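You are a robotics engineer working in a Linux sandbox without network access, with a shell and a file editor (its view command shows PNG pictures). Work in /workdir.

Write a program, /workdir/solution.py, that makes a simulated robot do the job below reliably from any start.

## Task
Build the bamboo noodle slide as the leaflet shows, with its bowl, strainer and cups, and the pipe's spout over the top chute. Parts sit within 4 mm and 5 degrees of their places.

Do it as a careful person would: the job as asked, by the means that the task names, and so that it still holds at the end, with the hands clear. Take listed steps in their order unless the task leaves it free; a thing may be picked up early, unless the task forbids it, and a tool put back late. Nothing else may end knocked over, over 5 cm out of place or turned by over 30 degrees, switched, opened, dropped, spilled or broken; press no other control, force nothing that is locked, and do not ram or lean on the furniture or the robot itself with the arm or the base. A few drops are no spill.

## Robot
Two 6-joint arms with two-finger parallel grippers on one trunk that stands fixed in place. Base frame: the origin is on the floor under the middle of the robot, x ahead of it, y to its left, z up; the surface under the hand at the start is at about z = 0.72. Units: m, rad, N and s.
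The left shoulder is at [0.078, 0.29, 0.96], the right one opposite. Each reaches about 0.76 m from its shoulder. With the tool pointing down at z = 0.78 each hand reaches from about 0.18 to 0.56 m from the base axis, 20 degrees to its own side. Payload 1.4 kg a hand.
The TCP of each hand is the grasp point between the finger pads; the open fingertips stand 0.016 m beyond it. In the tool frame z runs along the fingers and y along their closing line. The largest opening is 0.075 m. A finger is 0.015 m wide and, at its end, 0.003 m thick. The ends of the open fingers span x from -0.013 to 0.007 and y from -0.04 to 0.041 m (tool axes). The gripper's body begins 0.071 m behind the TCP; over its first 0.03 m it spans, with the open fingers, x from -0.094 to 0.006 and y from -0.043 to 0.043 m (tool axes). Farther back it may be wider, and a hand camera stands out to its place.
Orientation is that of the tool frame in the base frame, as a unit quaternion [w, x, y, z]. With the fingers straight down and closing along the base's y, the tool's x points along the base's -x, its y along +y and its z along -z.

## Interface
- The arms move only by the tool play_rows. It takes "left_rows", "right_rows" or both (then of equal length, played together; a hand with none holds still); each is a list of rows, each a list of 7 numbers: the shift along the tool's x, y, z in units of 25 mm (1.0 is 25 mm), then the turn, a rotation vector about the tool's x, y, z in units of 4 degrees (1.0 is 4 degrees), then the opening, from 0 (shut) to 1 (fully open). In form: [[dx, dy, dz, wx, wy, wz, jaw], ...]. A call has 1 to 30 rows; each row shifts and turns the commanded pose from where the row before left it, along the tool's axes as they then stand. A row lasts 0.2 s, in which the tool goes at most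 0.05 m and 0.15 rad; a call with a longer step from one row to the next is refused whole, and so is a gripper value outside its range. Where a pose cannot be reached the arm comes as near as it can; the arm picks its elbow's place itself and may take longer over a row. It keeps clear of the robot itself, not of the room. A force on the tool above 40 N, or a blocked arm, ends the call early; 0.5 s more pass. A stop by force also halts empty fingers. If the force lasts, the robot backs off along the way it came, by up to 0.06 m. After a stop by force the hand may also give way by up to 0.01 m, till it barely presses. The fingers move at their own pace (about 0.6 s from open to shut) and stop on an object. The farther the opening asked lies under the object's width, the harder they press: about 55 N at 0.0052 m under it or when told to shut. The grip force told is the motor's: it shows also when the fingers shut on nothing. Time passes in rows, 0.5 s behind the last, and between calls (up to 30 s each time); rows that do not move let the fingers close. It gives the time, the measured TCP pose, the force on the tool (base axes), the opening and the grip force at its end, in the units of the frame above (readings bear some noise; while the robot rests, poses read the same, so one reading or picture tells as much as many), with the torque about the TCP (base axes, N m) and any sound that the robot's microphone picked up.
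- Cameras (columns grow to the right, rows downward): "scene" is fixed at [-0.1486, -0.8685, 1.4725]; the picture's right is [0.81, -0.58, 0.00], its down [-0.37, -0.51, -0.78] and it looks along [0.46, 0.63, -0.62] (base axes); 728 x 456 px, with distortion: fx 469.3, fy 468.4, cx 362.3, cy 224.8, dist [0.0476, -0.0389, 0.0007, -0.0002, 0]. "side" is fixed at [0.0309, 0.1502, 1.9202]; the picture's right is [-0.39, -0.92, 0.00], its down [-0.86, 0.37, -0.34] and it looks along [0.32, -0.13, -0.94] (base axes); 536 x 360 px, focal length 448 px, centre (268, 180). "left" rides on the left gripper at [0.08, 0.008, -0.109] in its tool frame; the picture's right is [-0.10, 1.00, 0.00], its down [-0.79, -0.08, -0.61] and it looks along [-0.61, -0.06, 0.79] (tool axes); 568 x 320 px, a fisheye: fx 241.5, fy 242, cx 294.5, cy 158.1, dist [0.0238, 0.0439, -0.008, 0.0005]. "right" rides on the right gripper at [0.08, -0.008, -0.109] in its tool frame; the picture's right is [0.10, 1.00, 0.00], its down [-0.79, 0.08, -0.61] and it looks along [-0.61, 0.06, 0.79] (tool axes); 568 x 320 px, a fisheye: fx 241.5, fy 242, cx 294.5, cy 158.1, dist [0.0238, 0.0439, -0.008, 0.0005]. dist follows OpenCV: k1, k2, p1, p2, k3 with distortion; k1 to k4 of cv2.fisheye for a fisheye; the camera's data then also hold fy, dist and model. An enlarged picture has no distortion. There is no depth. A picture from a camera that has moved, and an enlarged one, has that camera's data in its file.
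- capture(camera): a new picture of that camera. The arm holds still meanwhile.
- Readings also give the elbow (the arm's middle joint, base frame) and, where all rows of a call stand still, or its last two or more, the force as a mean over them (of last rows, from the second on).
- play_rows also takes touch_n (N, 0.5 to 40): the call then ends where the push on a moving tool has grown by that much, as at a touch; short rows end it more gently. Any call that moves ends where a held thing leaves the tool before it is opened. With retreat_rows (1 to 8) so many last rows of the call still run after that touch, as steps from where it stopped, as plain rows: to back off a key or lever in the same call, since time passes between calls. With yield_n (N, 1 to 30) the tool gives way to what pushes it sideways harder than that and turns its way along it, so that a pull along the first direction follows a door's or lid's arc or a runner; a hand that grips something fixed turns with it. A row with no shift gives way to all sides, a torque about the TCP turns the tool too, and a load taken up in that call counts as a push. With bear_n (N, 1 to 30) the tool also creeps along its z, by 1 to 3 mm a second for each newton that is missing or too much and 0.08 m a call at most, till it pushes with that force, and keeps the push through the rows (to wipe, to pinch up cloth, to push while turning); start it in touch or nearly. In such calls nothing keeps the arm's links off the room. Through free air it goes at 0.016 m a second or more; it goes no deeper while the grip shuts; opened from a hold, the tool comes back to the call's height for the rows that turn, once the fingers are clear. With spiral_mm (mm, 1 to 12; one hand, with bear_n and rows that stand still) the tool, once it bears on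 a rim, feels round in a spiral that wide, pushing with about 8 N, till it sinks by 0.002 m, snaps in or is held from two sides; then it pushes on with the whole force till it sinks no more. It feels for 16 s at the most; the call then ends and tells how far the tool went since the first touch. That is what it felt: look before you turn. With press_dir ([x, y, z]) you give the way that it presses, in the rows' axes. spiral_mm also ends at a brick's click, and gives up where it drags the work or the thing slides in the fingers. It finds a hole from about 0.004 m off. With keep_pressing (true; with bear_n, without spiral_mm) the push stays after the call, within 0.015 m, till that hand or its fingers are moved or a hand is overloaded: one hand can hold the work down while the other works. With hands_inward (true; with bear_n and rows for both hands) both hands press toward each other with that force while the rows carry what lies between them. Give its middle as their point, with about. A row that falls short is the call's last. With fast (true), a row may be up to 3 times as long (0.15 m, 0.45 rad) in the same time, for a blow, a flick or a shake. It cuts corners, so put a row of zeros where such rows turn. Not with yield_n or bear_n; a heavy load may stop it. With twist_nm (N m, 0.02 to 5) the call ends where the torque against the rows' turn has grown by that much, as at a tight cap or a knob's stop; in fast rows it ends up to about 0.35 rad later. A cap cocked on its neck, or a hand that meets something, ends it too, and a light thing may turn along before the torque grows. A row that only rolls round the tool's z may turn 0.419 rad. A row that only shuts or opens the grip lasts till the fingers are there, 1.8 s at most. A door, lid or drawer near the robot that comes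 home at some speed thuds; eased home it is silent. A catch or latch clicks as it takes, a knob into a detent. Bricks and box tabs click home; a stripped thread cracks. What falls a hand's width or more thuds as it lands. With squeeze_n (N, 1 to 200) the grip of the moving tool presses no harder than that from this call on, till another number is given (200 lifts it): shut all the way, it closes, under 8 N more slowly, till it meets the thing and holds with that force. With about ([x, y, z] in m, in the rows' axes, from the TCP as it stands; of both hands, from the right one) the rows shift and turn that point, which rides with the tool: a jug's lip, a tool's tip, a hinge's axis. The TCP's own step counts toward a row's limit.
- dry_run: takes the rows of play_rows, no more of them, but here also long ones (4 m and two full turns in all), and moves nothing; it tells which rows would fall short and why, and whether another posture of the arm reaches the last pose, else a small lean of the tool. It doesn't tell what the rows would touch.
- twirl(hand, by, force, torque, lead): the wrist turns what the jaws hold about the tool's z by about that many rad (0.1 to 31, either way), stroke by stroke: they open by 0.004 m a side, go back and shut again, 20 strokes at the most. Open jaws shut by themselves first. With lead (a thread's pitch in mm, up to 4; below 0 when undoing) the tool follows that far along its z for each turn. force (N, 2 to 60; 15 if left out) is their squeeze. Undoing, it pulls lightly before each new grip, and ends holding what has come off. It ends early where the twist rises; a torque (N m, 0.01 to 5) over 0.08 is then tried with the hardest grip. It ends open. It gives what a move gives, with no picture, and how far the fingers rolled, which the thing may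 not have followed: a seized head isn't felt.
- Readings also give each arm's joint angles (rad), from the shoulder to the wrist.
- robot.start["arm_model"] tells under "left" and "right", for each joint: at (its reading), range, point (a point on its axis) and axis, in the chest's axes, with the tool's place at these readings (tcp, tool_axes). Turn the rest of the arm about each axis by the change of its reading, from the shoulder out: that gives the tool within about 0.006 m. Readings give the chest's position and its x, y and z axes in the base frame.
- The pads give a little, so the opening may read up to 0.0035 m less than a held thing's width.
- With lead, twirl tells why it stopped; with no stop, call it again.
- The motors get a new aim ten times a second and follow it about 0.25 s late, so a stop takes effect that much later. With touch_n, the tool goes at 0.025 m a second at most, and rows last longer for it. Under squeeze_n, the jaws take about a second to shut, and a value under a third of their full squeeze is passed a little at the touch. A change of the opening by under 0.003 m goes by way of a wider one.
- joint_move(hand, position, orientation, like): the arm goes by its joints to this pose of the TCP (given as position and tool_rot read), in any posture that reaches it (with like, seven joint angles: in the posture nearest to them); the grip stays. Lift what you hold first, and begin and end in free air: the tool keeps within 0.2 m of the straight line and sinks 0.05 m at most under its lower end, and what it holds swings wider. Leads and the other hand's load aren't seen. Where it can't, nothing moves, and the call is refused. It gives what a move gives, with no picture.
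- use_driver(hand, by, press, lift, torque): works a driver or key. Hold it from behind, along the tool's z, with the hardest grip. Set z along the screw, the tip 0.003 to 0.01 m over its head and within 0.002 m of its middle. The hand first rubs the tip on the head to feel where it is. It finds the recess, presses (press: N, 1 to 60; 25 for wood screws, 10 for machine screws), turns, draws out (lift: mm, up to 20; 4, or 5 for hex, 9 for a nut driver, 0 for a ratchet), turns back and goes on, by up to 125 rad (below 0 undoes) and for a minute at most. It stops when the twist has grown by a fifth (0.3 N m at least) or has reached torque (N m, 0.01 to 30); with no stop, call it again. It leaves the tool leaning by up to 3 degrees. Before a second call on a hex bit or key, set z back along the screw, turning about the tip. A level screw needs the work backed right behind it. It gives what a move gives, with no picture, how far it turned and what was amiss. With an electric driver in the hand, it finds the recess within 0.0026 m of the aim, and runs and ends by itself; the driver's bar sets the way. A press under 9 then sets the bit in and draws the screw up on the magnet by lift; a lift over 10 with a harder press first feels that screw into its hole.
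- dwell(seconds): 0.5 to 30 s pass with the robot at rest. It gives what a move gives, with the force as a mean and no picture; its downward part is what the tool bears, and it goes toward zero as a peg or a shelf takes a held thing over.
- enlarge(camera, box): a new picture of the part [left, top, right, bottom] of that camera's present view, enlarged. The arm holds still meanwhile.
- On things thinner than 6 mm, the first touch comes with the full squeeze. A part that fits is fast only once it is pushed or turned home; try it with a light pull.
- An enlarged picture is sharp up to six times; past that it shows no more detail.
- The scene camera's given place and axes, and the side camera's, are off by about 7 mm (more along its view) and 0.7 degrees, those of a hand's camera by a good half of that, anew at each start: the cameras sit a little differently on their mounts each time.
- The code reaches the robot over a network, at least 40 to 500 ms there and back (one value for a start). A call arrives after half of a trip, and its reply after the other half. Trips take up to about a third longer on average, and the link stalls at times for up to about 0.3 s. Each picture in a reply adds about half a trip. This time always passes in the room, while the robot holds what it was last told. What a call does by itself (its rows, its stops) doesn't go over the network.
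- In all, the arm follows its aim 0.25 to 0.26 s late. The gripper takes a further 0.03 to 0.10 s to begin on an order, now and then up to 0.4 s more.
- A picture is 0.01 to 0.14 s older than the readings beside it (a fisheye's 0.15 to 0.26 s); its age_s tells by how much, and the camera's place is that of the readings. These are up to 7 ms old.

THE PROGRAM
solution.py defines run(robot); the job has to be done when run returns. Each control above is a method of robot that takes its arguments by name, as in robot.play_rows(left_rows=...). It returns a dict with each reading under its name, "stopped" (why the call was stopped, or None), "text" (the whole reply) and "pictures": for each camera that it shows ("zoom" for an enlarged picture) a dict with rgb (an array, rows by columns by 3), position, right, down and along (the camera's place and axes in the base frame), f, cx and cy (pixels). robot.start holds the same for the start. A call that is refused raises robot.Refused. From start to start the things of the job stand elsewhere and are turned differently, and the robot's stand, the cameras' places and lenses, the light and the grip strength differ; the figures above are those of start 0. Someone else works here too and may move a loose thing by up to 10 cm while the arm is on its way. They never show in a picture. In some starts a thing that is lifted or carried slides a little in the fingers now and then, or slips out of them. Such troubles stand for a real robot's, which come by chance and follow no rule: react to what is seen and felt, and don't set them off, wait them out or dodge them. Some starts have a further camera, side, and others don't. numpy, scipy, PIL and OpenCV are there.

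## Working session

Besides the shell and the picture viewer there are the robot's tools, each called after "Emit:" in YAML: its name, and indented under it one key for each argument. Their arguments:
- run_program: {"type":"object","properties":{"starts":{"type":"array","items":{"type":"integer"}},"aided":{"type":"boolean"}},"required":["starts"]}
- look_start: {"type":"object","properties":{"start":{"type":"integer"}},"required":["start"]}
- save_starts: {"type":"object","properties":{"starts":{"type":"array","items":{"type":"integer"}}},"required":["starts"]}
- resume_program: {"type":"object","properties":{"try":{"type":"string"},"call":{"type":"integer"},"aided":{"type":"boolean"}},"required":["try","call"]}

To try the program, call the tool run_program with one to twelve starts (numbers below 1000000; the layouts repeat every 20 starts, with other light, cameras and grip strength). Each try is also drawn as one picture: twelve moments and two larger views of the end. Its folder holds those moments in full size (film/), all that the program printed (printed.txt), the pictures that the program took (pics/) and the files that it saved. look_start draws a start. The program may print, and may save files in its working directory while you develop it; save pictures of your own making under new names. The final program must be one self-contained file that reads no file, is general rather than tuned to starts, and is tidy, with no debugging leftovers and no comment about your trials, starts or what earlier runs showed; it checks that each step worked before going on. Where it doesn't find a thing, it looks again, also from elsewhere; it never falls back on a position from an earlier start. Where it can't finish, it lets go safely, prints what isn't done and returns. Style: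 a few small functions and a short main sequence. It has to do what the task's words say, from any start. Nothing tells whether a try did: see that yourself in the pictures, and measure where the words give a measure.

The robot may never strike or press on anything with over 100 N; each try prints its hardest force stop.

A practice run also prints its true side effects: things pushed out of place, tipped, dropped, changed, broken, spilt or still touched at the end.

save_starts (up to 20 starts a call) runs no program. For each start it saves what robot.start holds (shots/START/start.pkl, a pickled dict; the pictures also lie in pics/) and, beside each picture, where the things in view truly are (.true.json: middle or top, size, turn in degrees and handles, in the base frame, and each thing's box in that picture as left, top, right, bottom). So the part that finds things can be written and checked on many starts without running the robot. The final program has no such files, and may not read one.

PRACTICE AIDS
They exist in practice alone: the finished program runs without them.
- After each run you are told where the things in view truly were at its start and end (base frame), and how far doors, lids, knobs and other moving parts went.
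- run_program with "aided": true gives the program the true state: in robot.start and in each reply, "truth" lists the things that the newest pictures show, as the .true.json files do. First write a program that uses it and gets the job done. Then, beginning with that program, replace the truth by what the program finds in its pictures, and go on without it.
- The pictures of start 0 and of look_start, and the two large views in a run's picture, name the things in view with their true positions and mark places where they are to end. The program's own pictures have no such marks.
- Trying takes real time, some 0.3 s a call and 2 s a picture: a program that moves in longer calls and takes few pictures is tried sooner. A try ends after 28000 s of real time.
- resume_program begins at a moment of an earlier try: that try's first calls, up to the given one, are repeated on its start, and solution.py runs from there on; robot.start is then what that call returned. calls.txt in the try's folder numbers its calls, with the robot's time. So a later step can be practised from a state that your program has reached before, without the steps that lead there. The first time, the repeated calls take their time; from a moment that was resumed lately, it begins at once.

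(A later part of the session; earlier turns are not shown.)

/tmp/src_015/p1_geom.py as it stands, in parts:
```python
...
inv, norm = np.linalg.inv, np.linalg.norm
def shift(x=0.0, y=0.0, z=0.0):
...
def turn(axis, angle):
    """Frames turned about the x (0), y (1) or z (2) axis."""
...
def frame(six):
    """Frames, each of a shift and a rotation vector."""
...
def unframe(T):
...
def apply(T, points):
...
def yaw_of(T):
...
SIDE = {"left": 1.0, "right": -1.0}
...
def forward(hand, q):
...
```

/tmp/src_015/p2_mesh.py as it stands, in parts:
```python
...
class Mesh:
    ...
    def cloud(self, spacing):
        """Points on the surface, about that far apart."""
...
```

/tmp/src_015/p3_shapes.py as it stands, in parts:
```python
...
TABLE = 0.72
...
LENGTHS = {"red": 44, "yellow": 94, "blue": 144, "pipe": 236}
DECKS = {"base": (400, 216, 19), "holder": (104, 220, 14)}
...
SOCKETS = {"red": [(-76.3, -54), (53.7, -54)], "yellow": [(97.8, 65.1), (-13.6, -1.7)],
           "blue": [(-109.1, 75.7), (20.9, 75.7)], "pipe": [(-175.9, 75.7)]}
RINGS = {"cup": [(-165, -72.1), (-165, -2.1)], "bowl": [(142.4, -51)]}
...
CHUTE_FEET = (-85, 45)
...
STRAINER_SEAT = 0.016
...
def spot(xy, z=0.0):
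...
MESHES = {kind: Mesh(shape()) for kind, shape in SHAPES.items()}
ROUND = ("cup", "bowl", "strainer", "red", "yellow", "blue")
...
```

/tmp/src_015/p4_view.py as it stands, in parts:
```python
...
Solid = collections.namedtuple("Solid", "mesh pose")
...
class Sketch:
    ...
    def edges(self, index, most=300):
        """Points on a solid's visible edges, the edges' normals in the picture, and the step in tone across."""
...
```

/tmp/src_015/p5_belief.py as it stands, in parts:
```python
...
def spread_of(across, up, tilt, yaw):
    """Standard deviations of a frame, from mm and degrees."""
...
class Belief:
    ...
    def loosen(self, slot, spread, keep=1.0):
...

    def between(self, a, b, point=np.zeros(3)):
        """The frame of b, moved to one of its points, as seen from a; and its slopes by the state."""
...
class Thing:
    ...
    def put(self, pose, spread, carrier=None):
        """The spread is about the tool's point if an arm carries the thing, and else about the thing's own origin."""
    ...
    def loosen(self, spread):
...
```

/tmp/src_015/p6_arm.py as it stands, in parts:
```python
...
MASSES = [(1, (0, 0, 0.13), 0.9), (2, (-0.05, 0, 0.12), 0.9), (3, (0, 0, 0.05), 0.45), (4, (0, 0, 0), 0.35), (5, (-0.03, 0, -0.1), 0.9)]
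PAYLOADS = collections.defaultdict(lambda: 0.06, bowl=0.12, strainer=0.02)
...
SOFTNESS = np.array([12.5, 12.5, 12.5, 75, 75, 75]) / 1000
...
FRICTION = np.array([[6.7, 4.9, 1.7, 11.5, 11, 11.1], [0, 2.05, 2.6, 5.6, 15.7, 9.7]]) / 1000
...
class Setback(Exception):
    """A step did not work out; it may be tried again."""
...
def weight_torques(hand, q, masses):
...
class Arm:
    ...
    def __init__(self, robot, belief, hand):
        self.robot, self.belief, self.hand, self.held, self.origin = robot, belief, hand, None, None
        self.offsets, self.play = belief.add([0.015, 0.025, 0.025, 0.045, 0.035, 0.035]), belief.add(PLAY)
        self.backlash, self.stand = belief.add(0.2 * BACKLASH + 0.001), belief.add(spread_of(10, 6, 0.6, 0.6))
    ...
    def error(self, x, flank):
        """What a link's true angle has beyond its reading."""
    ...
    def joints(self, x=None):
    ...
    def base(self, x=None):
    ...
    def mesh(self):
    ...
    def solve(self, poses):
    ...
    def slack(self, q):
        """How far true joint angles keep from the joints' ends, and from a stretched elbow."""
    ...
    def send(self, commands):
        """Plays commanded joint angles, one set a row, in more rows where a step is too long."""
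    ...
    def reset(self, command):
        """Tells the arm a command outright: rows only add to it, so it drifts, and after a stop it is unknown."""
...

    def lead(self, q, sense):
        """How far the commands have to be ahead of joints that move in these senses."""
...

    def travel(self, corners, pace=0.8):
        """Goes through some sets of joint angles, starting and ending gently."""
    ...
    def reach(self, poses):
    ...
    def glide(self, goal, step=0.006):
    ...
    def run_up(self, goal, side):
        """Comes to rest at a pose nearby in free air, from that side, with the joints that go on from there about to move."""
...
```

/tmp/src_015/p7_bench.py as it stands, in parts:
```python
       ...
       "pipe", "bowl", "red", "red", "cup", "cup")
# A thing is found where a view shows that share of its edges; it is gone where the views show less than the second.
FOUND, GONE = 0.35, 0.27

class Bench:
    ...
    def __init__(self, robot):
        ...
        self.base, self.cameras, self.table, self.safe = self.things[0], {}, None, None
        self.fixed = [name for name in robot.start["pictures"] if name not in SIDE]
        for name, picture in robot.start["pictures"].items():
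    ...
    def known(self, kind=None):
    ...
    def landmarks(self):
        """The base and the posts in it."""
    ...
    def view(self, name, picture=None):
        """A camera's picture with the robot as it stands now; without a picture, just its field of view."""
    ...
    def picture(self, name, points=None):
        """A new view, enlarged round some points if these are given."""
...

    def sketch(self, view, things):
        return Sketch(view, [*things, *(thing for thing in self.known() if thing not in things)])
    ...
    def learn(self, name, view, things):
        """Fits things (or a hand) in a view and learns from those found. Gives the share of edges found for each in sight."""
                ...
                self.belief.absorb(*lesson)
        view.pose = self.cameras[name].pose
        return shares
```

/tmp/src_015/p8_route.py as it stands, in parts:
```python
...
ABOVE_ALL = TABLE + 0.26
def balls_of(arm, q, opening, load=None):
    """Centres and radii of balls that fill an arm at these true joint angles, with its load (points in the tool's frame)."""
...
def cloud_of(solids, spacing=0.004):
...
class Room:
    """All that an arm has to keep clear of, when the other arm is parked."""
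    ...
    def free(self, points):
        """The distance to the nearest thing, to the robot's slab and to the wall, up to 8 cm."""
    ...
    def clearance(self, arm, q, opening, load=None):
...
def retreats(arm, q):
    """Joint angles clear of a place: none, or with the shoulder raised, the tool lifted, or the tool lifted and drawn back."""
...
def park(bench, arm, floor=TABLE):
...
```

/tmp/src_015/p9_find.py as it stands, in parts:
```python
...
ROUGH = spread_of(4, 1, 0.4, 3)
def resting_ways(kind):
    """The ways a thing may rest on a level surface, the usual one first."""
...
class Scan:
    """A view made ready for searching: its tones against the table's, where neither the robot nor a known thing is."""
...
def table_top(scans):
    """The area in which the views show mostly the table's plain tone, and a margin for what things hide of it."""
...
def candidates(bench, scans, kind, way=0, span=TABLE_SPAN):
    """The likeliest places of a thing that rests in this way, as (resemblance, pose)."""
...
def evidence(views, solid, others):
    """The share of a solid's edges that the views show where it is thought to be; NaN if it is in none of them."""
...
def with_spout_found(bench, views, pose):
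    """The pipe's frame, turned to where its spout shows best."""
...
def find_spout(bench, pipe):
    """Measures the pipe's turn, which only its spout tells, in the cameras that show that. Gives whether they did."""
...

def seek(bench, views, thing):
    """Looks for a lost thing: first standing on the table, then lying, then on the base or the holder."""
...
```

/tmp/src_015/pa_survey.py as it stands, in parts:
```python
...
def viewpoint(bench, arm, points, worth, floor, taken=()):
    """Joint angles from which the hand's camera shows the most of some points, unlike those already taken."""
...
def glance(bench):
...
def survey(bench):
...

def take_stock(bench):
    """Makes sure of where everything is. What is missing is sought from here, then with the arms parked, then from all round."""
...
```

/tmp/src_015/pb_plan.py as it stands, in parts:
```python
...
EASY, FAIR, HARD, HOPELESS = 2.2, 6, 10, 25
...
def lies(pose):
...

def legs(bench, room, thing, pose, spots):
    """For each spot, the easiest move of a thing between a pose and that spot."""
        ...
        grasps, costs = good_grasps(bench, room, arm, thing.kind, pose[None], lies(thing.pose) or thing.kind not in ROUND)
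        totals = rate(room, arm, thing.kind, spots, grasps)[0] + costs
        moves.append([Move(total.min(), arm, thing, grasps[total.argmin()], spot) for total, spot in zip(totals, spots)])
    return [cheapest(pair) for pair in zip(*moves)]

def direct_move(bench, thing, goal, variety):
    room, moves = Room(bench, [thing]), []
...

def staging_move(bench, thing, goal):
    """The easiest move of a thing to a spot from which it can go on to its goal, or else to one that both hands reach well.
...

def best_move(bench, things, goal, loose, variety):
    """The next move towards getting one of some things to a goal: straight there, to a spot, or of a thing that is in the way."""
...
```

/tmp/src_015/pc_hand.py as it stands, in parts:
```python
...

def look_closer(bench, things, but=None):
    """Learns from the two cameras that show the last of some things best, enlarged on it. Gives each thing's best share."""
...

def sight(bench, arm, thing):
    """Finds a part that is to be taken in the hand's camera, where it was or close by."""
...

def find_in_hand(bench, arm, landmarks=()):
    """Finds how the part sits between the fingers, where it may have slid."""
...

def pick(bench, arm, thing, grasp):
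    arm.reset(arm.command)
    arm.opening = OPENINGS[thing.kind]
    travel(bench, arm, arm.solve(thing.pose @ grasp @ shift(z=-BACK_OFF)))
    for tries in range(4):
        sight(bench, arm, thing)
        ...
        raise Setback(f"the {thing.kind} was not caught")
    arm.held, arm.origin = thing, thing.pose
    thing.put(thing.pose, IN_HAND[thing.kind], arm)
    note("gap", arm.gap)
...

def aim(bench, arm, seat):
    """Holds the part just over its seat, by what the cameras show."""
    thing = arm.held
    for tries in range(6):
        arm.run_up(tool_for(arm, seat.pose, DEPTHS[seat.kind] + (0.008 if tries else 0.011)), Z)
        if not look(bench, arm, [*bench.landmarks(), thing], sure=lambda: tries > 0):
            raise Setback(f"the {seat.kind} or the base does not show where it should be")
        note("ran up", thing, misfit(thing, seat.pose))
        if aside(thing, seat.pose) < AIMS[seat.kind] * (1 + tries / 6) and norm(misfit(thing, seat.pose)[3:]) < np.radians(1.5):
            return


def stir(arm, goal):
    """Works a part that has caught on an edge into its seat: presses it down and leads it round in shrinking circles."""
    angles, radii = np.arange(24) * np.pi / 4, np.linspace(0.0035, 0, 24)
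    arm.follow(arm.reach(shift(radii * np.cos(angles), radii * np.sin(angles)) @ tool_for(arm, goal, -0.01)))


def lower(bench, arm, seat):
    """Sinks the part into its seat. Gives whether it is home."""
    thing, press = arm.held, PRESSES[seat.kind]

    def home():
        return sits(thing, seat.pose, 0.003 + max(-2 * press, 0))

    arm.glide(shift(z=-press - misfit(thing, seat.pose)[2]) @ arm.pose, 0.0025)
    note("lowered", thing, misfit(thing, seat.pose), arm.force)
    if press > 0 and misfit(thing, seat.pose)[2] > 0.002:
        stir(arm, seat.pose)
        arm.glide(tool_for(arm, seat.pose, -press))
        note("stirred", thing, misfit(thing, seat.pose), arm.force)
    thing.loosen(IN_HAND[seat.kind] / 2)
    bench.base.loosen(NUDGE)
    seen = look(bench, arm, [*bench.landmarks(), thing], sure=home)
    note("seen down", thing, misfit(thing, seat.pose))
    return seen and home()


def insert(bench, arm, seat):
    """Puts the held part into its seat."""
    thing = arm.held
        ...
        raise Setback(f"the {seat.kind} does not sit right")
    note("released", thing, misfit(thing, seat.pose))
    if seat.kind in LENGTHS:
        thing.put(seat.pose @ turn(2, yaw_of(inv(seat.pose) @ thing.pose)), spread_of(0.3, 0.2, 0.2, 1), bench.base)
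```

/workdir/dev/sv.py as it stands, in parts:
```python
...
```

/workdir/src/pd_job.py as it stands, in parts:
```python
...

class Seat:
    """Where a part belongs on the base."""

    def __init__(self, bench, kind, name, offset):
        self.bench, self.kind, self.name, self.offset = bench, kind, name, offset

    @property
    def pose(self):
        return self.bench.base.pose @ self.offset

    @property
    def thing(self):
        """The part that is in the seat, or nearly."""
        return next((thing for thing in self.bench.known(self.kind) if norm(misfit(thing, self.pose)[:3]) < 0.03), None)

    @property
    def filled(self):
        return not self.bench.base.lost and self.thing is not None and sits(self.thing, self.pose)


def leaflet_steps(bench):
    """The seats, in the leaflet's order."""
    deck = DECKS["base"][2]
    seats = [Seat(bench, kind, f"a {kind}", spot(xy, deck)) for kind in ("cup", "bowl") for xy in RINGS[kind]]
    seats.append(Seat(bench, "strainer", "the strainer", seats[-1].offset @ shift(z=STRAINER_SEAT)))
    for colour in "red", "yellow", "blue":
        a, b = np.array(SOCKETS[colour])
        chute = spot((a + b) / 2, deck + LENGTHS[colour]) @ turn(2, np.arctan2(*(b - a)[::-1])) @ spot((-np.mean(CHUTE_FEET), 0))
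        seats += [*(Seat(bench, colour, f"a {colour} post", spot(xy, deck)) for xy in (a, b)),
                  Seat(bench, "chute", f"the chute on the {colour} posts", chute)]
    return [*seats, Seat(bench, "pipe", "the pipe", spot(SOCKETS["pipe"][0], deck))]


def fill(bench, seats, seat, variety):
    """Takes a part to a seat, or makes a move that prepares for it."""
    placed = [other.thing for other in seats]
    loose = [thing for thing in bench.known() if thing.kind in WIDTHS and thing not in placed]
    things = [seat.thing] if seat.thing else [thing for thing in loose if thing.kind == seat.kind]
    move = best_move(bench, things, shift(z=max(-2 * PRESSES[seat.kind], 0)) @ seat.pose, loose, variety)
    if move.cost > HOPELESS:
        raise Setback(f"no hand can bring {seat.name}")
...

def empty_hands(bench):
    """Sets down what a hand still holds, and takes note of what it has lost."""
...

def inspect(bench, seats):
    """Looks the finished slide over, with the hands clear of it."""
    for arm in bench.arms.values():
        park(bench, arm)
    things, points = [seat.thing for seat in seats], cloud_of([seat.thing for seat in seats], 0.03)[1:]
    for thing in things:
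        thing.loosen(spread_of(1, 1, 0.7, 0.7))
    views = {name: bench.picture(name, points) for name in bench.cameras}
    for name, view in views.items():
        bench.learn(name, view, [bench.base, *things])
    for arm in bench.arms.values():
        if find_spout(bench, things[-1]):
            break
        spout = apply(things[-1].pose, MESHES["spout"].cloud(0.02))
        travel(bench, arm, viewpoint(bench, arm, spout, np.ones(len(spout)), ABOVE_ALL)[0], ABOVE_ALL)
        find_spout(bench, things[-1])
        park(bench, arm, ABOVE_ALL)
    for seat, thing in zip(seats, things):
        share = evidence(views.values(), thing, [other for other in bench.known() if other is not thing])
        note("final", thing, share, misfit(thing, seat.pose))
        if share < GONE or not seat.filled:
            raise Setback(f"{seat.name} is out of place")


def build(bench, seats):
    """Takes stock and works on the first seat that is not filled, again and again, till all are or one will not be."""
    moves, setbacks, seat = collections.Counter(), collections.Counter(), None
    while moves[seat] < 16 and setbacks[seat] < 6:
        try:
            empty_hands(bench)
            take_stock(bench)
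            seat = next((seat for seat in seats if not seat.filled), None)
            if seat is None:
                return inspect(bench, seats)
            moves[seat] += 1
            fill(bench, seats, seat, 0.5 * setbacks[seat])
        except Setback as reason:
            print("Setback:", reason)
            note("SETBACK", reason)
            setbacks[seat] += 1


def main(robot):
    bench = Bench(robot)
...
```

```bash
cd /workdir; cat dev/ed.py; cat dev/t17.py; sed -n 1,200p dev/fake.py; cat /tmp/s1.log /tmp/s2.log | grep 015_
```

```text
def sub(f,a,b):
    p='/workdir/src/'+f; s=open(p).read(); assert s.count(a)==1,(f,a,s.count(a)); open(p,'w').write(s.replace(a,b))
def between(f,a,b,new):
    p='/workdir/src/'+f; s=open(p).read(); assert s.count(a)==1,(f,a,s.count(a)); i=s.index(a); j=s.index(b,i+1) if b else len(s); open(p,'w').write(s[:i]+new+s[j:])
from fake import *
for f in ('m_full.py','rec.py'):
    if os.path.exists(f): exec(compile(open(f).read(),f,'exec'),sys.modules['sv'].__dict__)
import sv
for n in map(int,sys.argv[1:]):
    os.makedirs(f'/tmp/f{n}',exist_ok=True); os.chdir(f'/tmp/f{n}')
    r=Fake(n); t=time.time(); sv.run(r); os.remove('log.pkl'); B=inv(dict(r.parts)['base'])
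    print(n,'sim %.0f calls %d pics %d wall %.0f'%(r.time,r.calls,r.pics,time.time()-t),[e for e in r.events if e[0]=='TOUCH'],flush=True)
"""kinematic stand-in for the robot, for offline logic tests"""
from t9 import *
class Fake:
    class Refused(Exception): pass
    def __init__(s,n,seed=0):
        s.rng=g=np.random.default_rng(n+seed); s.start=st=Dummy(n).start; s.time=0; s.calls=0; s.pics=0; s.events=[]
        s.parts=[[k,T] for k,T in true_poses(things(n))]; B=[T for k,T in s.parts if k=='base'][0]
        s.parts.append(['leaflet',shift(B[0,3]+.17+g.uniform(0,.04),B[1,3]+g.uniform(-.05,.1),TABLE)@turn(2,-np.pi/2)])
        s.A={}
        for h in SIDE:
            T=np.eye(4); T[:3,3]=st[h+'_position']; T[:3,:3]=Rotation.from_quat(np.roll(st[h+'_tool_rot'],-1)).as_matrix(); q=inverse(h,T); S=shift(.06,.3*SIDE[h],.96)
            s.A[h]=dict(cmd=T,q=q,c=q.copy(),off=g.normal(0,1,6)*[.008,.015,.015,.035,.025,.025],base=S@frame(g.normal(0,1,6)*spread_of(7,4,.4,.4))@inv(S),nominal=inv(T)@camera_frame(st['pictures'][h]),mount=inv(T)@camera_frame(st['pictures'][h])@frame(g.normal(0,1,6)*spread_of(2,2,.3,.3)),
                dead=g.uniform(.9,1.1,(2,6)),link=q.copy(),gap=.075,held=None,play=np.zeros(6))
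        s.fixed={c:camera_frame(p)@frame(g.normal(0,1,6)*spread_of(5,5,.4,.4)) for c,p in st['pictures'].items() if c not in SIDE}
        s.start=dict(st,pictures={c:s.capture(c)['pictures'][c] for c in st['pictures']})
    def frames(s,h):
        a=s.A[h]; return a['base']@np.array(links(h,a['link']+a['off']+a['play']))
    def reply(s):
        r=dict(stopped=None,time=s.time,text='')
        for h,a in s.A.items():
            T=forward(h,a['q']); r.update({h+'_position':T[:3,3].round(4),h+'_tool_rot':np.roll(Rotation.from_matrix(T[:3,:3]).as_quat(),1).round(3),h+'_joint angles':np.insert(a['q'],2,0).round(3),h+'_finger_gap':a['gap'],h+'_contact_force':[0,0,0],h+'_grip_force':0})
        return r
    def jaws(s,h,gap):
        a=s.A[h]; T=s.frames(h)[5]
        if a['held'] is not None:
            if gap<=a['gap']: return
            p=a['held'][0]; a['held']=None; s.events.append(('release',p[0],h,p[1][:3,3].round(4),round(float(np.degrees(np.arccos(min(p[1][2,2],1)))),1)))
            if p[0]=='strainer':
                for k,T in s.parts:
                    if k=='bowl' and norm((T-p[1])[:2,3])<.01: p[1]=T@shift(z=STRAINER_SEAT)
            if p[1][2,2]>.99: p[1]=shift(*p[1][:3,3])@turn(2,yaw_of(p[1]))
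        elif gap<a['gap']:
            for p in s.parts:
                P=apply(inv(T)@p[1],MESHES[p[0]].cloud(.002)); P=P[(abs(P[:,1])<a['gap']/2+.001)&(P[:,2]<.016)&(P[:,2]>-.012)&(P[:,0]<.006)&(P[:,0]>-.015)]
                if len(P) and np.ptp(P[:,1])>gap:
                    a['gap']=float(np.ptp(P[:,1])); mid=(P[:,1].max()+P[:,1].min())/2
                    a['held']=(p,shift(0,-mid,0)@inv(T)@p[1]); s.events.append(('grasp',p[0],h,round(mid*1e3,1),round(a['gap']*1e3,1))); return
        a['gap']=gap
    def play_rows(s,left_rows=None,right_rows=None,**k):
        h,rows=('left',left_rows) if left_rows is not None else ('right',right_rows); a=s.A[h]; s.calls+=1; s.time+=.7+.2*len(rows); assert len(rows)<=30; worst=(9,)
        for r in np.array(rows):
            d=r[:6]*ROW_UNITS; assert norm(d[:3])<=.05 and norm(d[3:])<=.15
            a['cmd']=a['cmd']@frame(d); a['c']=inverse(h,a['cmd']); assert (a['c']>JOINT_LOW).all() and (a['c']<JOINT_HIGH).all(),a['c']
            own=weight_torques(h,a["q"],MASSES); load=0 if a['held'] is None else weight_torques(h,a['q'],[(5,apply(a['held'][1],MESHES[a['held'][0][0]].centre).mean(0),PAYLOADS[a['held'][0][0]])]); c=a['c']+SOFTNESS*(.032*own+load)
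            dd=a["dead"]*s.rng.uniform(.9,1.1,6)*(FRICTION[0]+FRICTION[1]*abs(own)); q=np.where((c-a['q']>dd[0]+.002)|(a['q']-c>dd[1]+.002),np.clip(a['q'],c-dd[0],c+dd[1]),a['q']); a['link']=np.clip(a['link'],q-BACKLASH,q+BACKLASH); m=np.exp(-abs(q-a['q']).max()/.2); a['play']=m*a['play']+np.sqrt(1-m*m)*s.rng.normal(0,.6,6)*PLAY; a['q']=q
            s.jaws(h,r[6]*.075); F=s.frames(h)
            if a['held'] is not None: a['held'][0][1]=F[5]@a['held'][1]
            G=[*LIMB_BALLS,(5,hand_balls(round(a['gap']*1e3)))]; C=np.concatenate([apply(F[l],b[:,:3]) for l,b in G]); R=np.concatenate([b[:,3] for l,b in G])
            for p in s.parts:
                if a['held'] is None or p is not a['held'][0]:
                    near=C[norm(C-p[1][:3,3],axis=1)<.4]
                    if len(near): worst=min(worst,((TREES[p[0]].query(apply(inv(p[1]),C),distance_upper_bound=.05)[0]-R).min(),p[0]))
            worst=min(worst,((C[:,2]-R).min()-TABLE,'table'))
        if worst[0]<0.0005: s.events.append(('TOUCH',h,worst[1],round(worst[0]*1e3,1)))
        return s.reply()
    def joint_move(s,hand,position,orientation,like):
        T=shift(*position); T[:3,:3]=Rotation.from_quat(np.roll(orientation,-1)).as_matrix(); s.A[hand]['cmd']=T; return s.reply()
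    def render(s,c,p):
        s.pics+=1; s.time+=.2; pose=s.fixed[c] if c in s.fixed else s.frames(c)[5]@s.A[c]['mount']; bl=[]
        for h in SIDE: F=s.frames(h); bl+=[Solid(hand_mesh(round(s.A[h]['gap']*2000)/2),F[5])]+[Solid(m,F[l]) for l,m in LIMB_MESHES]
        big=dict(p,rgb=np.zeros((p['rgb'].shape[0]*2,p['rgb'].shape[1]*2,3),'u1'),f=p['f']*2,fy=p.get('fy',p['f'])*2,cx=p['cx']*2+.5,cy=p['cy']*2+.5)
        sk=Sketch(View(big,pose,bl),[Solid(MESHES[k],T) for k,T in s.parts]); im=cv2.resize(sk.colour.astype('f4')[sk.faces],None,fx=.5,fy=.5,interpolation=cv2.INTER_AREA)
        if c in SIDE: C=forward(c,s.A[c]['q'])@s.A[c]['nominal']; p=dict(p,position=C[:3,3],right=C[:3,0],down=C[:3,1],along=C[:3,2])
        return dict(p,rgb=np.clip(im*[.8,.9,1]+s.rng.normal(0,2,im.shape),0,255).astype('u1'))
    def capture(s,camera): return dict(pictures={camera:s.render(camera,s.start['pictures'][camera])})
    def enlarge(s,camera,box):
        p=s.start['pictures'][camera]; b=np.array(box).reshape(2,2); u=(b-[p['cx'],p['cy']])/p['f']; size=np.array(p['rgb'].shape[1::-1])
        if camera in SIDE:
            size=np.array([568,568]); m=u.mean(0); r=norm(m); k=np.tan(min(r,1.1))/max(r,1e-6); u=m*k+(u-m)*k*k
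        f=(size/np.ptp(u,axis=0)).min(); c=size/2-u.mean(0)*f
        return dict(pictures=dict(zoom=s.render(camera,dict({k:p[k] for k in('position','right','down','along')},rgb=np.zeros((size[1],size[0],3)),f=f,cx=c[0],cy=c[1]))))
TREES={k:cKDTree(m.cloud(.002)) for k,m in MESHES.items()}
015_start21 416 682 220.7955720424652
015_start27 290 454 429.35227847099304
015_start20 297 462 208.88893914222717
015_start26 359 581 199.24671149253845
015_start54 382 640 331.16542172431946
```

```bash
cd /workdir/dev; cat > t52.py <<'E'
from snap import *
run='015_start20'; m=load(run); m.note=lambda *a:None
S=pickle.load(open('/tmp/snap/%s.pkl'%run,'rb')); r=Replay('/workdir/runs/'+run,9999)
s=[s for s in S if s['i']<=437][-1]; B=restore(m,r,s); arm=B.arms['right']
ch=[t for t in B.known('chute') if t.carrier is None][0]; print(ch.pose[:3,3],m.yaw_of(ch.pose),B.base.pose[:3,3])
g=m.frame([-.0235,0,.05,*np.radians([-.1,-157.5,.7])]); arm.opening=m.OPENINGS['chute']
goal=arm.solve(ch.pose@g@m.shift(z=-m.BACK_OFF)); start=arm.joints(); print(start,goal,B.arms['left'].joints())
room=m.Room(B); ends=room.clearance(arm,np.array([start,goal]),arm.opening); print(ends)
def why(q):
    c,rad=m.balls_of(arm,q,arm.opening); o=room.others['right'].query(c)[0]-.06-rad; t=room.things.query(c)[0]-rad; f=room.free(c)-rad
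    return 'other %.0f thing %.0f free %.0f'%(o.min()*1e3,t.min()*1e3,f.min()*1e3),m.forward('right',q)[:3,3], c[o.argmin()]
print(why(start),why(goal))
for w in m.retreats(arm,goal): print(w,why(w),arm.slack(w))
print()
for w in m.retreats(arm,start): print(w,why(w),arm.slack(w))
E
OMP_NUM_THREADS=1 python t52.py
```

```text
[0.3088 0.1609 0.72  ] -3.1322477988375796 [ 0.4277 -0.0983  0.72  ]
[0.4052 0.4643 1.4491 0.8323 1.5821 0.0772] [ 1.3001  0.9087  1.219   0.887   1.9338 -1.8773] [-0.0044 -0.2967  1.6535  1.3105  1.3451 -0.4988]
[[0.0325 0.1951]
 [0.0188 0.0929]]
('other 283 thing 33 free 33', array([ 0.465 , -0.1246,  0.9316]), array([ 0.4295, -0.1485,  1.1706])) ('other 30 thing 47 free 19', array([0.2906, 0.1635, 0.8326]), array([0.2182, 0.2116, 0.9738]))
[ 1.3001  0.9087  1.219   0.887   1.9338 -1.8773] ('other 30 thing 47 free 19', array([0.2906, 0.1635, 0.8326]), array([0.2182, 0.2116, 0.9738])) 0.15057900225421172
[ 1.3001  0.7887  1.219   0.887   1.9338 -1.8773] ('other -10 thing 99 free 38', array([0.2937, 0.1748, 0.8919]), array([0.216 , 0.2064, 1.0351])) 0.15057900225421172
[ 1.3001  0.8459  1.0896  1.0792  1.9338 -1.8773] ('other -13 thing 98 free 38', array([0.2906, 0.1635, 0.8926]), array([0.2176, 0.212 , 1.0338])) 0.15057900225421172
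[ 1.353   0.8084  0.8974  1.3291  1.94   -1.821 ] ('other -16 thing 161 free 38', array([0.2644, 0.1621, 0.9575]), array([0.188 , 0.212 , 1.0973])) 0.20689871645364688
[ 1.3001  0.6087  1.219   0.887   1.9338 -1.8773] ('other -22 thing 178 free 38', array([0.2948, 0.1787, 0.9825]), array([0.2091, 0.1855, 1.1246])) 0.15057900225421172
[ 1.3001  0.8876  0.6542  1.4729  1.9338 -1.8773] ('other -47 thing 171 free 38', array([0.2906, 0.1635, 0.9826]), array([0.2168, 0.2125, 1.1238])) 0.13306942965677082
[ 1.3001  0.3687  1.219   0.887   1.9338 -1.8773] ('other -22 thing 262 free 38', array([0.2895, 0.1596, 1.1017]), array([0.2832, 0.1809, 1.1401])) 0.15057900225421172

[0.4052 0.4643 1.4491 0.8323 1.5821 0.0772] ('other 283 thing 33 free 33', array([ 0.465 , -0.1246,  0.9316]), array([ 0.4295, -0.1485,  1.1706])) 0.5305264473595899
[0.4052 0.3443 1.4491 0.8323 1.5821 0.0772] ('other 278 thing 81 free 38', array([ 0.4653, -0.1245,  0.9822]), array([ 0.4671, -0.0807,  1.0657])) 0.5305264473595899
[0.4052 0.4689 1.2038 1.073  1.5821 0.0772] ('other 276 thing 89 free 38', array([ 0.465 , -0.1246,  0.9916]), array([ 0.4588, -0.0826,  1.0659])) 0.40790049266640577
[0.4072 0.4218 1.0074 1.3165 1.5828 0.0791] ('other 259 thing 157 free 38', array([ 0.4399, -0.1345,  1.0562]), array([ 0.433 , -0.092 ,  1.1303])) 0.2979612270483545
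[0.4052 0.1643 1.4491 0.8323 1.5821 0.0772] ('other 260 thing 153 free 38', array([ 0.4554, -0.1287,  1.0574]), array([ 0.4426, -0.0903,  1.1407])) 0.5305264473595899
[0.4052 0.7574 0.3225 1.6659 1.5821 0.0772] ('other 256 thing 175 free 38', array([ 0.465 , -0.1246,  1.0816]), array([ 0.4409, -0.0877,  1.1483])) -0.05137750625797177
[ 0.4052 -0.0757  1.4491  0.8323  1.5821  0.0772] ('other 262 thing 253 free 38', array([ 0.4233, -0.1425,  1.1523]), array([ 0.3695, -0.1174,  1.1996])) 0.5305264473595899
```

```bash
cd /workdir/dev; cat > /tmp/e1.py <<'E'
from ed import *
# belief
sub('p5_belief.py','''    def between(self, a, b''','''    @contextlib.contextmanager
    def supposing(self):
        """What is learnt within is forgotten afterwards."""
        before = self.x.copy(), self.P.copy()
        yield
        self.x, self.P = before

    def between(self, a, b''')
# bench
sub('p7_bench.py','''        self.fixed = [name''','''        self.mishaps = collections.Counter()
        self.fixed = [name''')
sub('p7_bench.py','''    def sketch(self, view, things):''','''    def close_ups(self, thing, but=None):
        """New views enlarged on a thing, from the two cameras that show it best."""
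        corners = itertools.product((-0.04, 0.04), (-0.04, 0.04), (-0.04, 0.01))
        points = np.concatenate([apply(thing.pose @ shift(*corner), thing.mesh.cloud(0.02)) for corner in corners])
        shown = {name: len(self.sketch(self.view(name), [thing]).edges(0)[0]) for name in self.cameras if name != but}
        names = sorted((name for name in shown if shown[name] > 12), key=lambda name: (name in SIDE, -shown[name]))
        return {name: self.picture(name, points) for name in names[:2]}

    def sketch(self, view, things):''')
sub('p7_bench.py','''        view.pose = self.cameras[name].pose
        return shares
''','''        view.pose = self.cameras[name].pose
        return shares

    def study(self, views, things):
        """Learns from several views. Gives each thing's best share."""
        shares = [self.learn(name, view, things) for name, view in views.items()]
        return {thing: max((found.get(thing, 0) for found in shares), default=0) for thing in things}
''')
# hand
between('pc_hand.py','def look_closer','def sight','''def look(bench, arm, things, sure=lambda: True):
    """Learns from the hand's camera, and from others unless that makes sure. Gives whether the first and the last thing show."""
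    shares = closer = bench.study({arm.hand: bench.picture(arm.hand)}, things)
    ends = things[0], things[-1]
    if min(shares[thing] for thing in ends) <= FOUND or not sure():
        closer = bench.study(bench.close_ups(things[-1], arm.hand), things)
    if things[-1].kind == "pipe":
        find_spout(bench, things[-1])
    return min(max(shares[thing], closer[thing]) for thing in ends) > FOUND


''')
between('pc_hand.py','def find_in_hand','def pick','''def ways_held(bench, arm):
    """How the part may sit in the tool's frame, and how unlikely that is: as before, as taken, slid down, or otherwise."""
    held, spread = inv(arm.pose) @ arm.held.pose, IN_HAND[arm.held.kind]
    yield held, 0
    yield arm.taken @ turn(2, yaw_of(inv(arm.taken) @ held) * (arm.held.kind in ROUND)), 0
    for way in 0.008, 0.016, 0.024:
        yield shift(*-way * arm.pose[2, :3] * [1, 0, 1]) @ held, 0.04
    for slide in bench.dice.normal(0, [2, 1, 2, 1, 2.5, 1], (30, 6)):
        yield frame(slide * spread) @ held, 0.03 + 0.012 * norm(slide)


def find_in_hand(bench, arm, landmarks=()):
    """Finds how the part sits between the fingers, where it may have slid."""
    thing, tries = arm.held, []
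    views = {arm.hand: bench.picture(arm.hand), **bench.close_ups(thing, arm.hand)}
    shares = bench.study(views, landmarks) if landmarks else {}
    before = inv(arm.pose) @ thing.pose
    for held, doubt in ways_held(bench, arm):
        with bench.belief.supposing():
            thing.put(arm.pose @ held, IN_HAND[thing.kind], arm)
            found = [share for name, view in views.items() for share in bench.learn(name, view, [thing]).values()]
        tries.append((np.mean(found or 0) - doubt, held))
        if len(tries) >= 5 and max(score for score, _ in tries) > max(0.6 - 0.02 * len(tries), 0.38):
            break
    thing.put(arm.pose @ max(tries, key=lambda one: one[0])[1], IN_HAND[thing.kind], arm)
    note("in hand", thing, len(views), len(tries), *(round(t[0], 2) for t in tries[:5]), max(t[0] for t in tries))
    if min(bench.study(views, [thing])[thing], shares.get(bench.base, 1)) <= FOUND:
        raise Setback(f"the {thing.kind} or the base does not show where it should be")
    note("slid", unframe(inv(arm.pose) @ thing.pose @ inv(before)))
    if thing.kind == "pipe":
        find_spout(bench, thing)


''')
sub('pc_hand.py','''    arm.held, arm.origin = thing, thing.pose
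''','''    arm.held, arm.origin, arm.taken = thing, thing.pose, inv(arm.pose) @ thing.pose
''')
sub('p6_arm.py','''        self.robot, self.belief, self.hand, self.held, self.origin = robot, belief, hand, None, None
''','''        self.robot, self.belief, self.hand = robot, belief, hand
        # The part in the hand, where it came from, and how it was taken.
        self.held = self.origin = self.taken = None
''')
E
python /tmp/e1.py; cat /tmp/s1.log /tmp/s2.log | grep 015_; cat sv.py; cat t49.py
```

```text
015_start21 416 682 220.7955720424652
015_start27 290 454 429.35227847099304
015_start20 297 462 208.88893914222717
015_start26 359 581 199.24671149253845
015_start54 382 640 331.16542172431946
import json,pickle,glob,sys,os,time
sys.path.insert(0,'/workdir/dev')
for _f in sorted(glob.glob('/workdir/src/p?_*.py')): exec(compile(open(_f).read(),_f,'exec'))
from mont import mont
from truth import things
np.set_printoptions(precision=4,suppress=True,linewidth=190)
"""per lowering: offsets along the slide direction / across, before and after; with the true offset"""
from t46 import *
B=sys.argv[1]; U=pickle.load(open('/tmp/ru%s.pkl'%B,'rb')); logs={}; rows=[]
NAME=dict(red='red',yellow='yellow',blue='tall',pipe='pipe',cup='cup',bowl='bowl',strainer='strainer',chute='chute')
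for n,d in enumerate(U):
    if d['what']!='lowered': continue
    if d['run'] not in logs: logs.clear(); logs[d['run']]=Replay('/workdir/runs/'+d['run'],9999)
    r=logs[d['run']]; p=U[n-1]; T=m.forward(d['h'],p['q']); J=jac(d['h'],p['q'])[:3]; Cz=J@(m.SOFTNESS*(J.T@m.Z)); u=m.unit(Cz[:2]); A=np.array([u,[-u[1],u[0]]])
    tr=truth(r,p['i']+1); base=[t for t in truth(r,0) if 'base' in t['name']][0]; yaw=np.radians(base['yaw'])
    if d['kind']=='chute': continue
    R=m.turn(2,yaw)[:2,:2]; c=[np.array(t['centre']) for t in tr if NAME[d['kind']] in t['name']]; t=''
    if c and d['kind']!='pipe':
        c=min(c,key=lambda c:m.norm(c-T[:3,3])); b=[x for x in tr if 'base' in x['name']]
        end=[np.array(t['centre']) for k in range(d['i'],min(d['i']+160,len(r.log)),6) for t in truth(r,k) if NAME[d['kind']] in t['name'] and t['tilt']<1.5 and m.norm(np.array(t['centre'])[:2]-c[:2])<.008 and .009<c[2]-t['centre'][2]]
        if end: t=A@(c-min(end,key=lambda e:e[2]))[:2]*1e3
    rows.append((d['run'][9:],d['i'],d['kind'],d['h'][0],A@R@p['mis'][:2],p['mis'][2],t,A@R@d['mis'][:2],d['mis'][2],np.degrees(np.arccos(-T[2,2])),m.norm(Cz[:2])/Cz[2]))
pickle.dump(rows,open('/tmp/low.pkl','wb'))
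f=lambda v:'%5.1f %5.1f'%tuple(v) if len(v) else ' '*11
for r in rows:
    if r[8]>2 and r[2]!='strainer': print('%s %3d %-6s %s before %s z%.0f true %s after %s z%5.1f tilt %.0f slide %.1f'%(*r[:4],f(r[4]),r[5],f(r[6]),f(r[7]),*r[8:]))
for ks in (('red','yellow','blue','pipe'),('cup',),('bowl',)):
  P=[r for r in rows if r[2] in ks]
  for lo,hi in (-9,-1.5),(-1.5,-.5),(-.5,.5),(.5,1.2),(1.2,1.8),(1.8,9):
    z=np.array([r[8] for r in P if lo<=r[4][0]<hi]); print(ks[0],lo,hi,len(z),'blocked',(z>9).sum(),'partly',((z>2)&(z<=9)).sum())
  E=np.array([r[6]-r[4] for r in P if len(r[6])]); print('true-est',E.mean(0),E.std(0))Traceback (most recent call last):
  File "/tmp/e1.py", line 1, in <module>
    from ed import *
ModuleNotFoundError: No module named 'ed'
```

```bash
cd /workdir/dev; PYTHONPATH=. python /tmp/e1.py; cat > /tmp/e2.py <<'E'
from ed import *
between('p6_arm.py','    def lead(self, q, sense):','    def travel(self','''    def lead(self, q, sense, press):
        """How far the commands have to be ahead of joints that move in these senses and press the held part down (N)."""
        own, load = weight_torques(self.hand, q, MASSES), 0
        if self.held:
            held = inv(self.pose) @ self.held.pose
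            load = weight_torques(self.hand, q, [(5, apply(held, self.held.mesh.centre).mean(0), PAYLOADS[self.held.kind]),
                                                 (5, held[:3, 3], -press / 9.81)])
        return sense * (FRICTION[0] + FRICTION[1] * np.abs(own)) - SOFTNESS * (0.032 * own + load)

    def follow(self, path, idle=None, press=0.0):
        """Takes the links through these true angles, one set a row. Joints that stay, or end idle, rest on their friction."""
        steps, commands, run = np.diff([self.joints(), *path], axis=0), [], np.zeros(6)
        moving = np.abs(steps).sum(0) > 0.004
        for q, step, force in zip(path, steps, np.broadcast_to(press, len(path))):
            self.sense = np.clip(self.sense + step / 0.0015, -1, 1) * moving
            run = run * (run * self.sense > 0) + step
            reading = np.where(moving, q - self.error(self.belief.x, self.sense), self.reading)
            commands.append(reading + self.lead(q, self.sense, force))
        if idle is not None:
            self.sense[idle] = 0
            commands.append(reading + self.lead(q, self.sense, force))
        self.send(commands)
        self.flank = np.where(np.abs(run) > 0.012, np.sign(run), self.flank)

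''')
between('pc_hand.py','def aim(','def insert(','''def aim(bench, arm, seat):
    """Holds the part just over its seat, by what the cameras show."""
    thing = arm.held
    for tries in range(6):
        arm.run_up(tool_for(arm, seat.pose, DEPTHS[seat.kind] + (0.008 if tries else 0.011)), Z)
        if not look(bench, arm, [*bench.landmarks(), thing]):
            raise Setback(f"the {seat.kind} or the base does not show where it should be")
        note("ran up", thing, misfit(thing, seat.pose))
        if aside(thing, seat.pose) < AIMS[seat.kind] * (1 + tries / 6) and norm(misfit(thing, seat.pose)[3:]) < np.radians(1.5):
            return


def stir(arm, goal, height, radius=0.006, press=2.0):
    """Works a part that has caught on an edge into its seat: presses it down lightly and leads it round in circles."""
    angles, radii = np.arange(30) * np.pi / 4, radius * np.sin(np.linspace(0.2, np.pi, 30))
    arm.follow(arm.reach(shift(radii * np.cos(angles), radii * np.sin(angles)) @ tool_for(arm, goal, height)), press=press)


def lower(bench, arm, seat):
    """Sinks the part into its seat. Gives whether it is home."""
    thing, depth, press = arm.held, DEPTHS[seat.kind], PRESSES[seat.kind]

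    def home():
        return sits(thing, seat.pose, 0.003 + max(-2 * press, 0))

    first = max(depth - 0.008, -press) if press > 0 else -press
    arm.glide(tool_for(arm, seat.pose, first), 0.0025)
    note("lowered", thing, misfit(thing, seat.pose), arm.force)
    if press > 0 and misfit(thing, seat.pose)[2] > max(first + 0.003, 0.002):
        stir(arm, seat.pose, depth - 0.003)
        note("stirred", thing, misfit(thing, seat.pose), arm.force)
    if misfit(thing, seat.pose)[2] > max(-press, 0) + 0.001:
        arm.glide(tool_for(arm, seat.pose, -press), 0.003)
        note("pressed", thing, misfit(thing, seat.pose), arm.force)
    thing.loosen(IN_HAND[seat.kind] / 2)
    bench.base.loosen(NUDGE)
    look(bench, arm, [*bench.landmarks(), thing], sure=home)
    note("seen down", thing, misfit(thing, seat.pose))
    return home()


''')
sub('pc_hand.py','''        bench.base.loosen(NUDGE)
        find_in_hand(bench, arm, bench.landmarks())
''','''        arm.reset(arm.command)
        bench.base.loosen(NUDGE)
        find_in_hand(bench, arm, bench.landmarks())
''')
sub('pc_hand.py','''    note("released", thing, misfit(thing, seat.pose))
''','''    note("released", thing, misfit(thing, seat.pose))
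    seat.checked = True
''')
# stock
between('p9_find.py','def seek(',None,'''def close_evidence(bench, solid):
    """The best share of a solid's edges that a close-up shows; NaN if no camera shows it."""
    others = [thing for thing in bench.known() if thing is not solid]
    return np.fmax.reduce([np.nan, *(evidence([view], solid, others) for view in bench.close_ups(solid).values())])


def sightings(bench, views, kind):
    """Poses at which the views seem to show such a thing: standing, then fallen; on the table, then on the base or the holder."""
    least = (0.2, 0.2) if kind == "leaflet" else (0.33, FOUND)
    for on_decks in False, True:
        scans = [Scan(view, bench.known(), on_decks) for view in views]
        for way in range(len(resting_ways(kind))):
            for score, pose in candidates(bench, scans, kind, way):
                if score > least[0] and evidence(views, Solid(MESHES[kind], pose), bench.known()) > least[1]:
                    yield pose


def seek(bench, views, thing):
    """Looks for a lost thing. If it has been moved or has fallen, close-ups decide between the places where it seems to be."""
    best, place = FOUND, None
    for pose in sightings(bench, views, thing.kind):
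        share = np.nan if thing.anchor is None else close_evidence(bench, Solid(thing.mesh, pose))
        note("sighted", thing, pose[:3, 3], pose[2, 2], share) if thing.anchor is not None else 0
        if share > best or (np.isnan(share) and place is None):
            best, place = np.fmax(share, best), pose
        if share > SURE or thing.anchor is None:
            break
    if place is not None:
        thing.put(with_spout_found(bench, views, place) if thing.kind == "pipe" and not lies(place) else place, ROUGH)
        thing.lost = False


''')
sub('p7_bench.py','''# A thing is found where a view shows that share of its edges; it is gone where the views show less than the second.
FOUND, GONE = 0.35, 0.27''','''# Shares of a thing's edges that a view shows: under the first it seems gone, over the second it is found, over the third for sure.
GONE, FOUND, SURE = 0.27, 0.35, 0.6''')
between('pa_survey.py','def take_stock(',None,'''def missing(bench, views, thing):
    """Whether neither the views nor close-ups show a part where it was. Out of sight, it stays as it was thought to be."""
    share = evidence(views, thing, [other for other in bench.known() if other is not thing])
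    if share < 0.4: note("stock", thing, share)
    if np.isnan(share) or share > (FOUND if thing.lost else GONE):
        return thing.lost and np.isnan(share)
    share = close_evidence(bench, thing)
    note("closer", thing, share)
    return not share > FOUND


def take_stock(bench, covered=()):
    """Makes sure of where everything is. What is missing is sought from here, then with the arms parked, then from all round."""
    for effort in range(2 if bench.table is None else 0, 4):
        for arm in bench.arms.values() if effort else ():
            park(bench, arm, ABOVE_ALL)
        views = glance(bench)
        if effort > 1:
            views += survey(bench)
        if bench.base.lost:
            continue
        bench.table = bench.table or table_top([Scan(view) for view in views])
        for thing in bench.things:
            if thing.kind in WIDTHS and thing not in covered and (thing.carrier or not thing.lost):
                thing.lost = missing(bench, views, thing)
        for thing in bench.things:
            if thing.lost and (effort or (thing.kind in WIDTHS and not thing.carrier)):
                seek(bench, views, thing)
                note("sought", effort, thing, thing.lost or thing.pose[:3, 3])
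        points = cloud_of(bench.known(), 0.015)
        bench.safe = bench.safe or Delaunay(points[points[:, 2] < TABLE + 0.008, :2])
        if not any(thing.lost for thing in bench.things if thing.kind in WIDTHS or effort == 2):
            return
    if bench.base.lost:
        raise Setback("the base is not in sight")


''')
# plan
sub('pb_plan.py','''        totals = rate(room, arm, thing.kind, spots, grasps)[0] + costs
''','''        totals = rate(room, arm, thing.kind, spots, grasps)[0] + costs + wariness(bench, arm, thing, len(costs))
''')
sub('pb_plan.py','''def legs(bench''','''def wariness(bench, arm, thing, count):
    """Extra costs for some grasps of a thing with which this hand has failed, so that it is tried in another way."""
    return bench.mishaps[arm, thing] * bench.dice.uniform(1, 1.6, count)


def legs(bench''')
between('pb_plan.py','def direct_move','def staging_move','''def direct_move(bench, thing, goal):
    room, moves = Room(bench, [thing]), []
    for arm in bench.arms.values():
        grasps, costs = good_grasps(bench, room, arm, thing.kind, np.array([thing.pose, goal]), lies(thing.pose))
        moves += [Move(cost, arm, thing, grasp, None) for grasp, cost in zip(grasps, costs + wariness(bench, arm, thing, len(costs)))]
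    return cheapest(moves)


''')
between('pb_plan.py','def best_move',None,'''def best_move(bench, things, goal, loose):
    """The next move towards getting one of some things to a goal: straight there, to a spot, or of a thing that is in the way."""
    move = cheapest(direct_move(bench, thing, goal) for thing in things)
    if move.cost > FAIR:
        move = cheapest([move, *(staging_move(bench, thing, goal) for thing in things)])
    if move.cost > HARD:
        move = next(filter(None, (clearing_move(bench, thing, loose) for thing in things)), move)
    return move


''')
between('pd_job.py','class Seat','def empty_hands','''class Seat:
    """Where a part belongs on the base; the cover is the seat of what rests on that part."""

    def __init__(self, bench, kind, name, offset, cover=None):
        self.bench, self.kind, self.name, self.offset, self.cover = bench, kind, name, offset, cover
        self.checked = False

    @property
    def pose(self):
        return self.bench.base.pose @ self.offset

    @property
    def thing(self):
        """The part that is in the seat, or nearly."""
        return next((thing for thing in self.bench.known(self.kind) if norm(misfit(thing, self.pose)[:3]) < 0.03), None)

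    @property
    def filled(self):
        """Once a part has been checked from close by, later views from afar are allowed more error."""
        return not self.bench.base.lost and self.thing is not None and sits(self.thing, self.pose, 0.005 if self.checked else 0.003)

    @property
    def covered(self):
        return self.cover is not None and self.cover.filled


def leaflet_steps(bench):
    """The seats, in the leaflet's order."""
    deck = DECKS["base"][2]
    bowl = spot(RINGS["bowl"][0], deck)
    strainer = Seat(bench, "strainer", "the strainer", bowl @ shift(z=STRAINER_SEAT))
    seats = [Seat(bench, "cup", "a cup", spot(xy, deck)) for xy in RINGS["cup"]]
    seats += [Seat(bench, "bowl", "the bowl", bowl, strainer), strainer]
    for colour in "red", "yellow", "blue":
        a, b = np.array(SOCKETS[colour])
        offset = spot((a + b) / 2, deck + LENGTHS[colour]) @ turn(2, np.arctan2(*(b - a)[::-1])) @ spot((-np.mean(CHUTE_FEET), 0))
        chute = Seat(bench, "chute", f"the chute on the {colour} posts", offset)
        seats += [*(Seat(bench, colour, f"a {colour} post", spot(xy, deck), chute) for xy in (a, b)), chute]
    return [*seats, Seat(bench, "pipe", "the pipe", spot(SOCKETS["pipe"][0], deck))]


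def fill(bench, seats, seat):
    """Takes a part to a seat, or makes a move that prepares for it."""
    placed = [other.thing for other in seats]
    loose = [thing for thing in bench.known() if thing.kind in WIDTHS and thing not in placed]
    things = [seat.thing] if seat.thing else [thing for thing in loose if thing.kind == seat.kind]
    move = best_move(bench, things, shift(z=max(-2 * PRESSES[seat.kind], 0)) @ seat.pose, loose)
    if move.cost > HOPELESS:
        raise Setback(f"no hand can bring {seat.name}")
    note("move", move.thing, move.arm.hand, move.cost, unframe(move.grasp), move.goal is None)
    for arm in bench.arms.values():
        if arm is not move.arm:
            park(bench, arm)
    try:
        pick(bench, move.arm, move.thing, move.grasp)
        if move.goal is None:
            insert(bench, move.arm, seat)
        else:
            set_down(bench, move.arm, move.goal[None])
    except Setback:
        bench.mishaps[move.arm, move.thing] += not move.thing.lost
        raise


''')
between('pd_job.py','def inspect','def main','''def inspect(bench, seats):
    """Looks the finished slide over, with the hands clear of it."""
    for arm in bench.arms.values():
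        park(bench, arm)
    points, pipe = cloud_of([seat.thing for seat in seats], 0.03)[1:], seats[-1].thing
    things = {seat: seat.thing for seat in seats if not seat.covered}
    for thing in things.values():
        thing.loosen(spread_of(1, 1, 0.7, 0.7))
    views = {name: bench.picture(name, points) for name in bench.cameras}
    bench.study(views, [*bench.landmarks(), *(thing for thing in things.values() if thing is not pipe)])
    for arm in bench.arms.values():
        if find_spout(bench, pipe):
            break
        spout = apply(pipe.pose, MESHES["spout"].cloud(0.02))
        travel(bench, arm, viewpoint(bench, arm, spout, np.ones(len(spout)), ABOVE_ALL)[0], ABOVE_ALL)
        find_spout(bench, pipe)
        park(bench, arm, ABOVE_ALL)
    for seat, thing in things.items():
        if not seat.filled:
            thing.loosen(spread_of(2, 2, 1.5, 1.5))
            bench.study(bench.close_ups(thing), [bench.base, thing])
        thing.lost = missing(bench, views.values(), thing)
        note("final", thing, thing.lost, misfit(thing, seat.pose))
        if not seat.filled:
            raise Setback(f"{seat.name} is out of place")


def build(bench, seats):
    """Takes stock and works on the first seat that is not filled, again and again, till all are or one will not be."""
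    moves, setbacks, seat = collections.Counter(), collections.Counter(), None
    while moves[seat] < 16 and setbacks[seat] < 6:
        try:
            empty_hands(bench)
            take_stock(bench, [seat.thing for seat in seats if seat.covered])
            seat = next((seat for seat in seats if not seat.filled), None)
            if seat is None:
                return inspect(bench, seats)
            moves[seat] += 1
            fill(bench, seats, seat)
        except Setback as reason:
            print("Setback:", reason)
            note("SETBACK", reason)
            setbacks[seat] += 1


''')
E
PYTHONPATH=. python /tmp/e2.py; cd ..; dev/build.sh dev/rec.py; cat /tmp/s1.log /tmp/s2.log | grep 015_; grep -n "best_move\|direct_move" dev/t16.py
```

```text
1850 solution.py
015_start21 416 682 220.7955720424652
015_start27 290 454 429.35227847099304
015_start20 297 462 208.88893914222717
015_start26 359 581 199.24671149253845
015_start54 382 640 331.16542172431946
015_start38 489 784 550.1173315048218
13:            m=best_move(b,ths,shift(z=max(-2*PRESSES[s.kind],0))@s.pose,loose,0)
```

```bash
cd /workdir/dev; sed -i 's/,loose,0)/,loose)/' t16.py; cat >> t52.py <<'E'
print()
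for P in ([0,-.3,1.65,1.3,1.35,-.5],[0,-.45,1.45,1.35,1.35,-.5],[-.2,-.4,1.5,1.35,1.2,-.5],[0,-.35,1.3,1.4,1.35,-.5],[-.25,-.3,1.35,1.4,1.15,-.5]):
    m.PARKED=np.array(P); room=m.Room(B); c,rad=m.balls_of(B.arms['left'],m.PARKED,.075)
    cam=m.forward('left',m.PARKED)@m.inv(B.arms['left'].pose)@B.cameras['left'].pose; hit=cam[:3,3]+cam[:3,2]*(.72-cam[2,3])/cam[2,2]
    print(P,m.forward('left',m.PARKED)[:3,3],'ymax %.2f zmax %.2f xmin %.2f'%((c[:,1]+rad).max(),(c[:,2]+rad).max(),(c[:,0]-rad).min()),cam[:3,3],hit,[why(w)[0].split()[1] for w in m.retreats(arm,goal)])
print(room.wall)
E
OMP_NUM_THREADS=1 python t52.py | tail -6
```

```text
[0, -0.3, 1.65, 1.3, 1.35, -0.5] [0.3076 0.2842 1.0938] ymax 0.38 zmax 1.36 xmin -0.05 [0.2049 0.3481 1.1424] [ 1.0944 -0.2221  0.72  ] ['30', '-10', '-13', '-16', '-22', '-47', '-22']
[0, -0.45, 1.45, 1.35, 1.35, -0.5] [0.2832 0.2842 1.1838] ymax 0.38 zmax 1.42 xmin -0.11 [0.1708 0.3481 1.1999] [ 3.4952 -1.597   0.72  ] ['72', '46', '35', '7', '-8', '-28', '-2']
[-0.2, -0.4, 1.5, 1.35, 1.2, -0.5] [0.293  0.3058 1.1609] ymax 0.39 zmax 1.41 xmin -0.09 [0.1763 0.3606 1.1799] [ 3.0045 -1.0089  0.72  ] ['77', '42', '40', '14', '7', '-17', '15']
[0, -0.35, 1.3, 1.4, 1.35, -0.5] [0.2981 0.2842 1.2026] ymax 0.38 zmax 1.44 xmin -0.09 [0.1857 0.3481 1.2187] [ 3.6399 -1.673   0.72  ] ['82', '66', '52', '30', '10', '-7', '4']
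[-0.25, -0.3, 1.35, 1.4, 1.15, -0.5] [0.3088 0.3133 1.181 ] ymax 0.39 zmax 1.43 xmin -0.07 [0.191  0.3666 1.197 ] [ 3.7321 -1.2871  0.72  ] ['83', '69', '67', '40', '29', '7', '29']
0.5417080001363952
```

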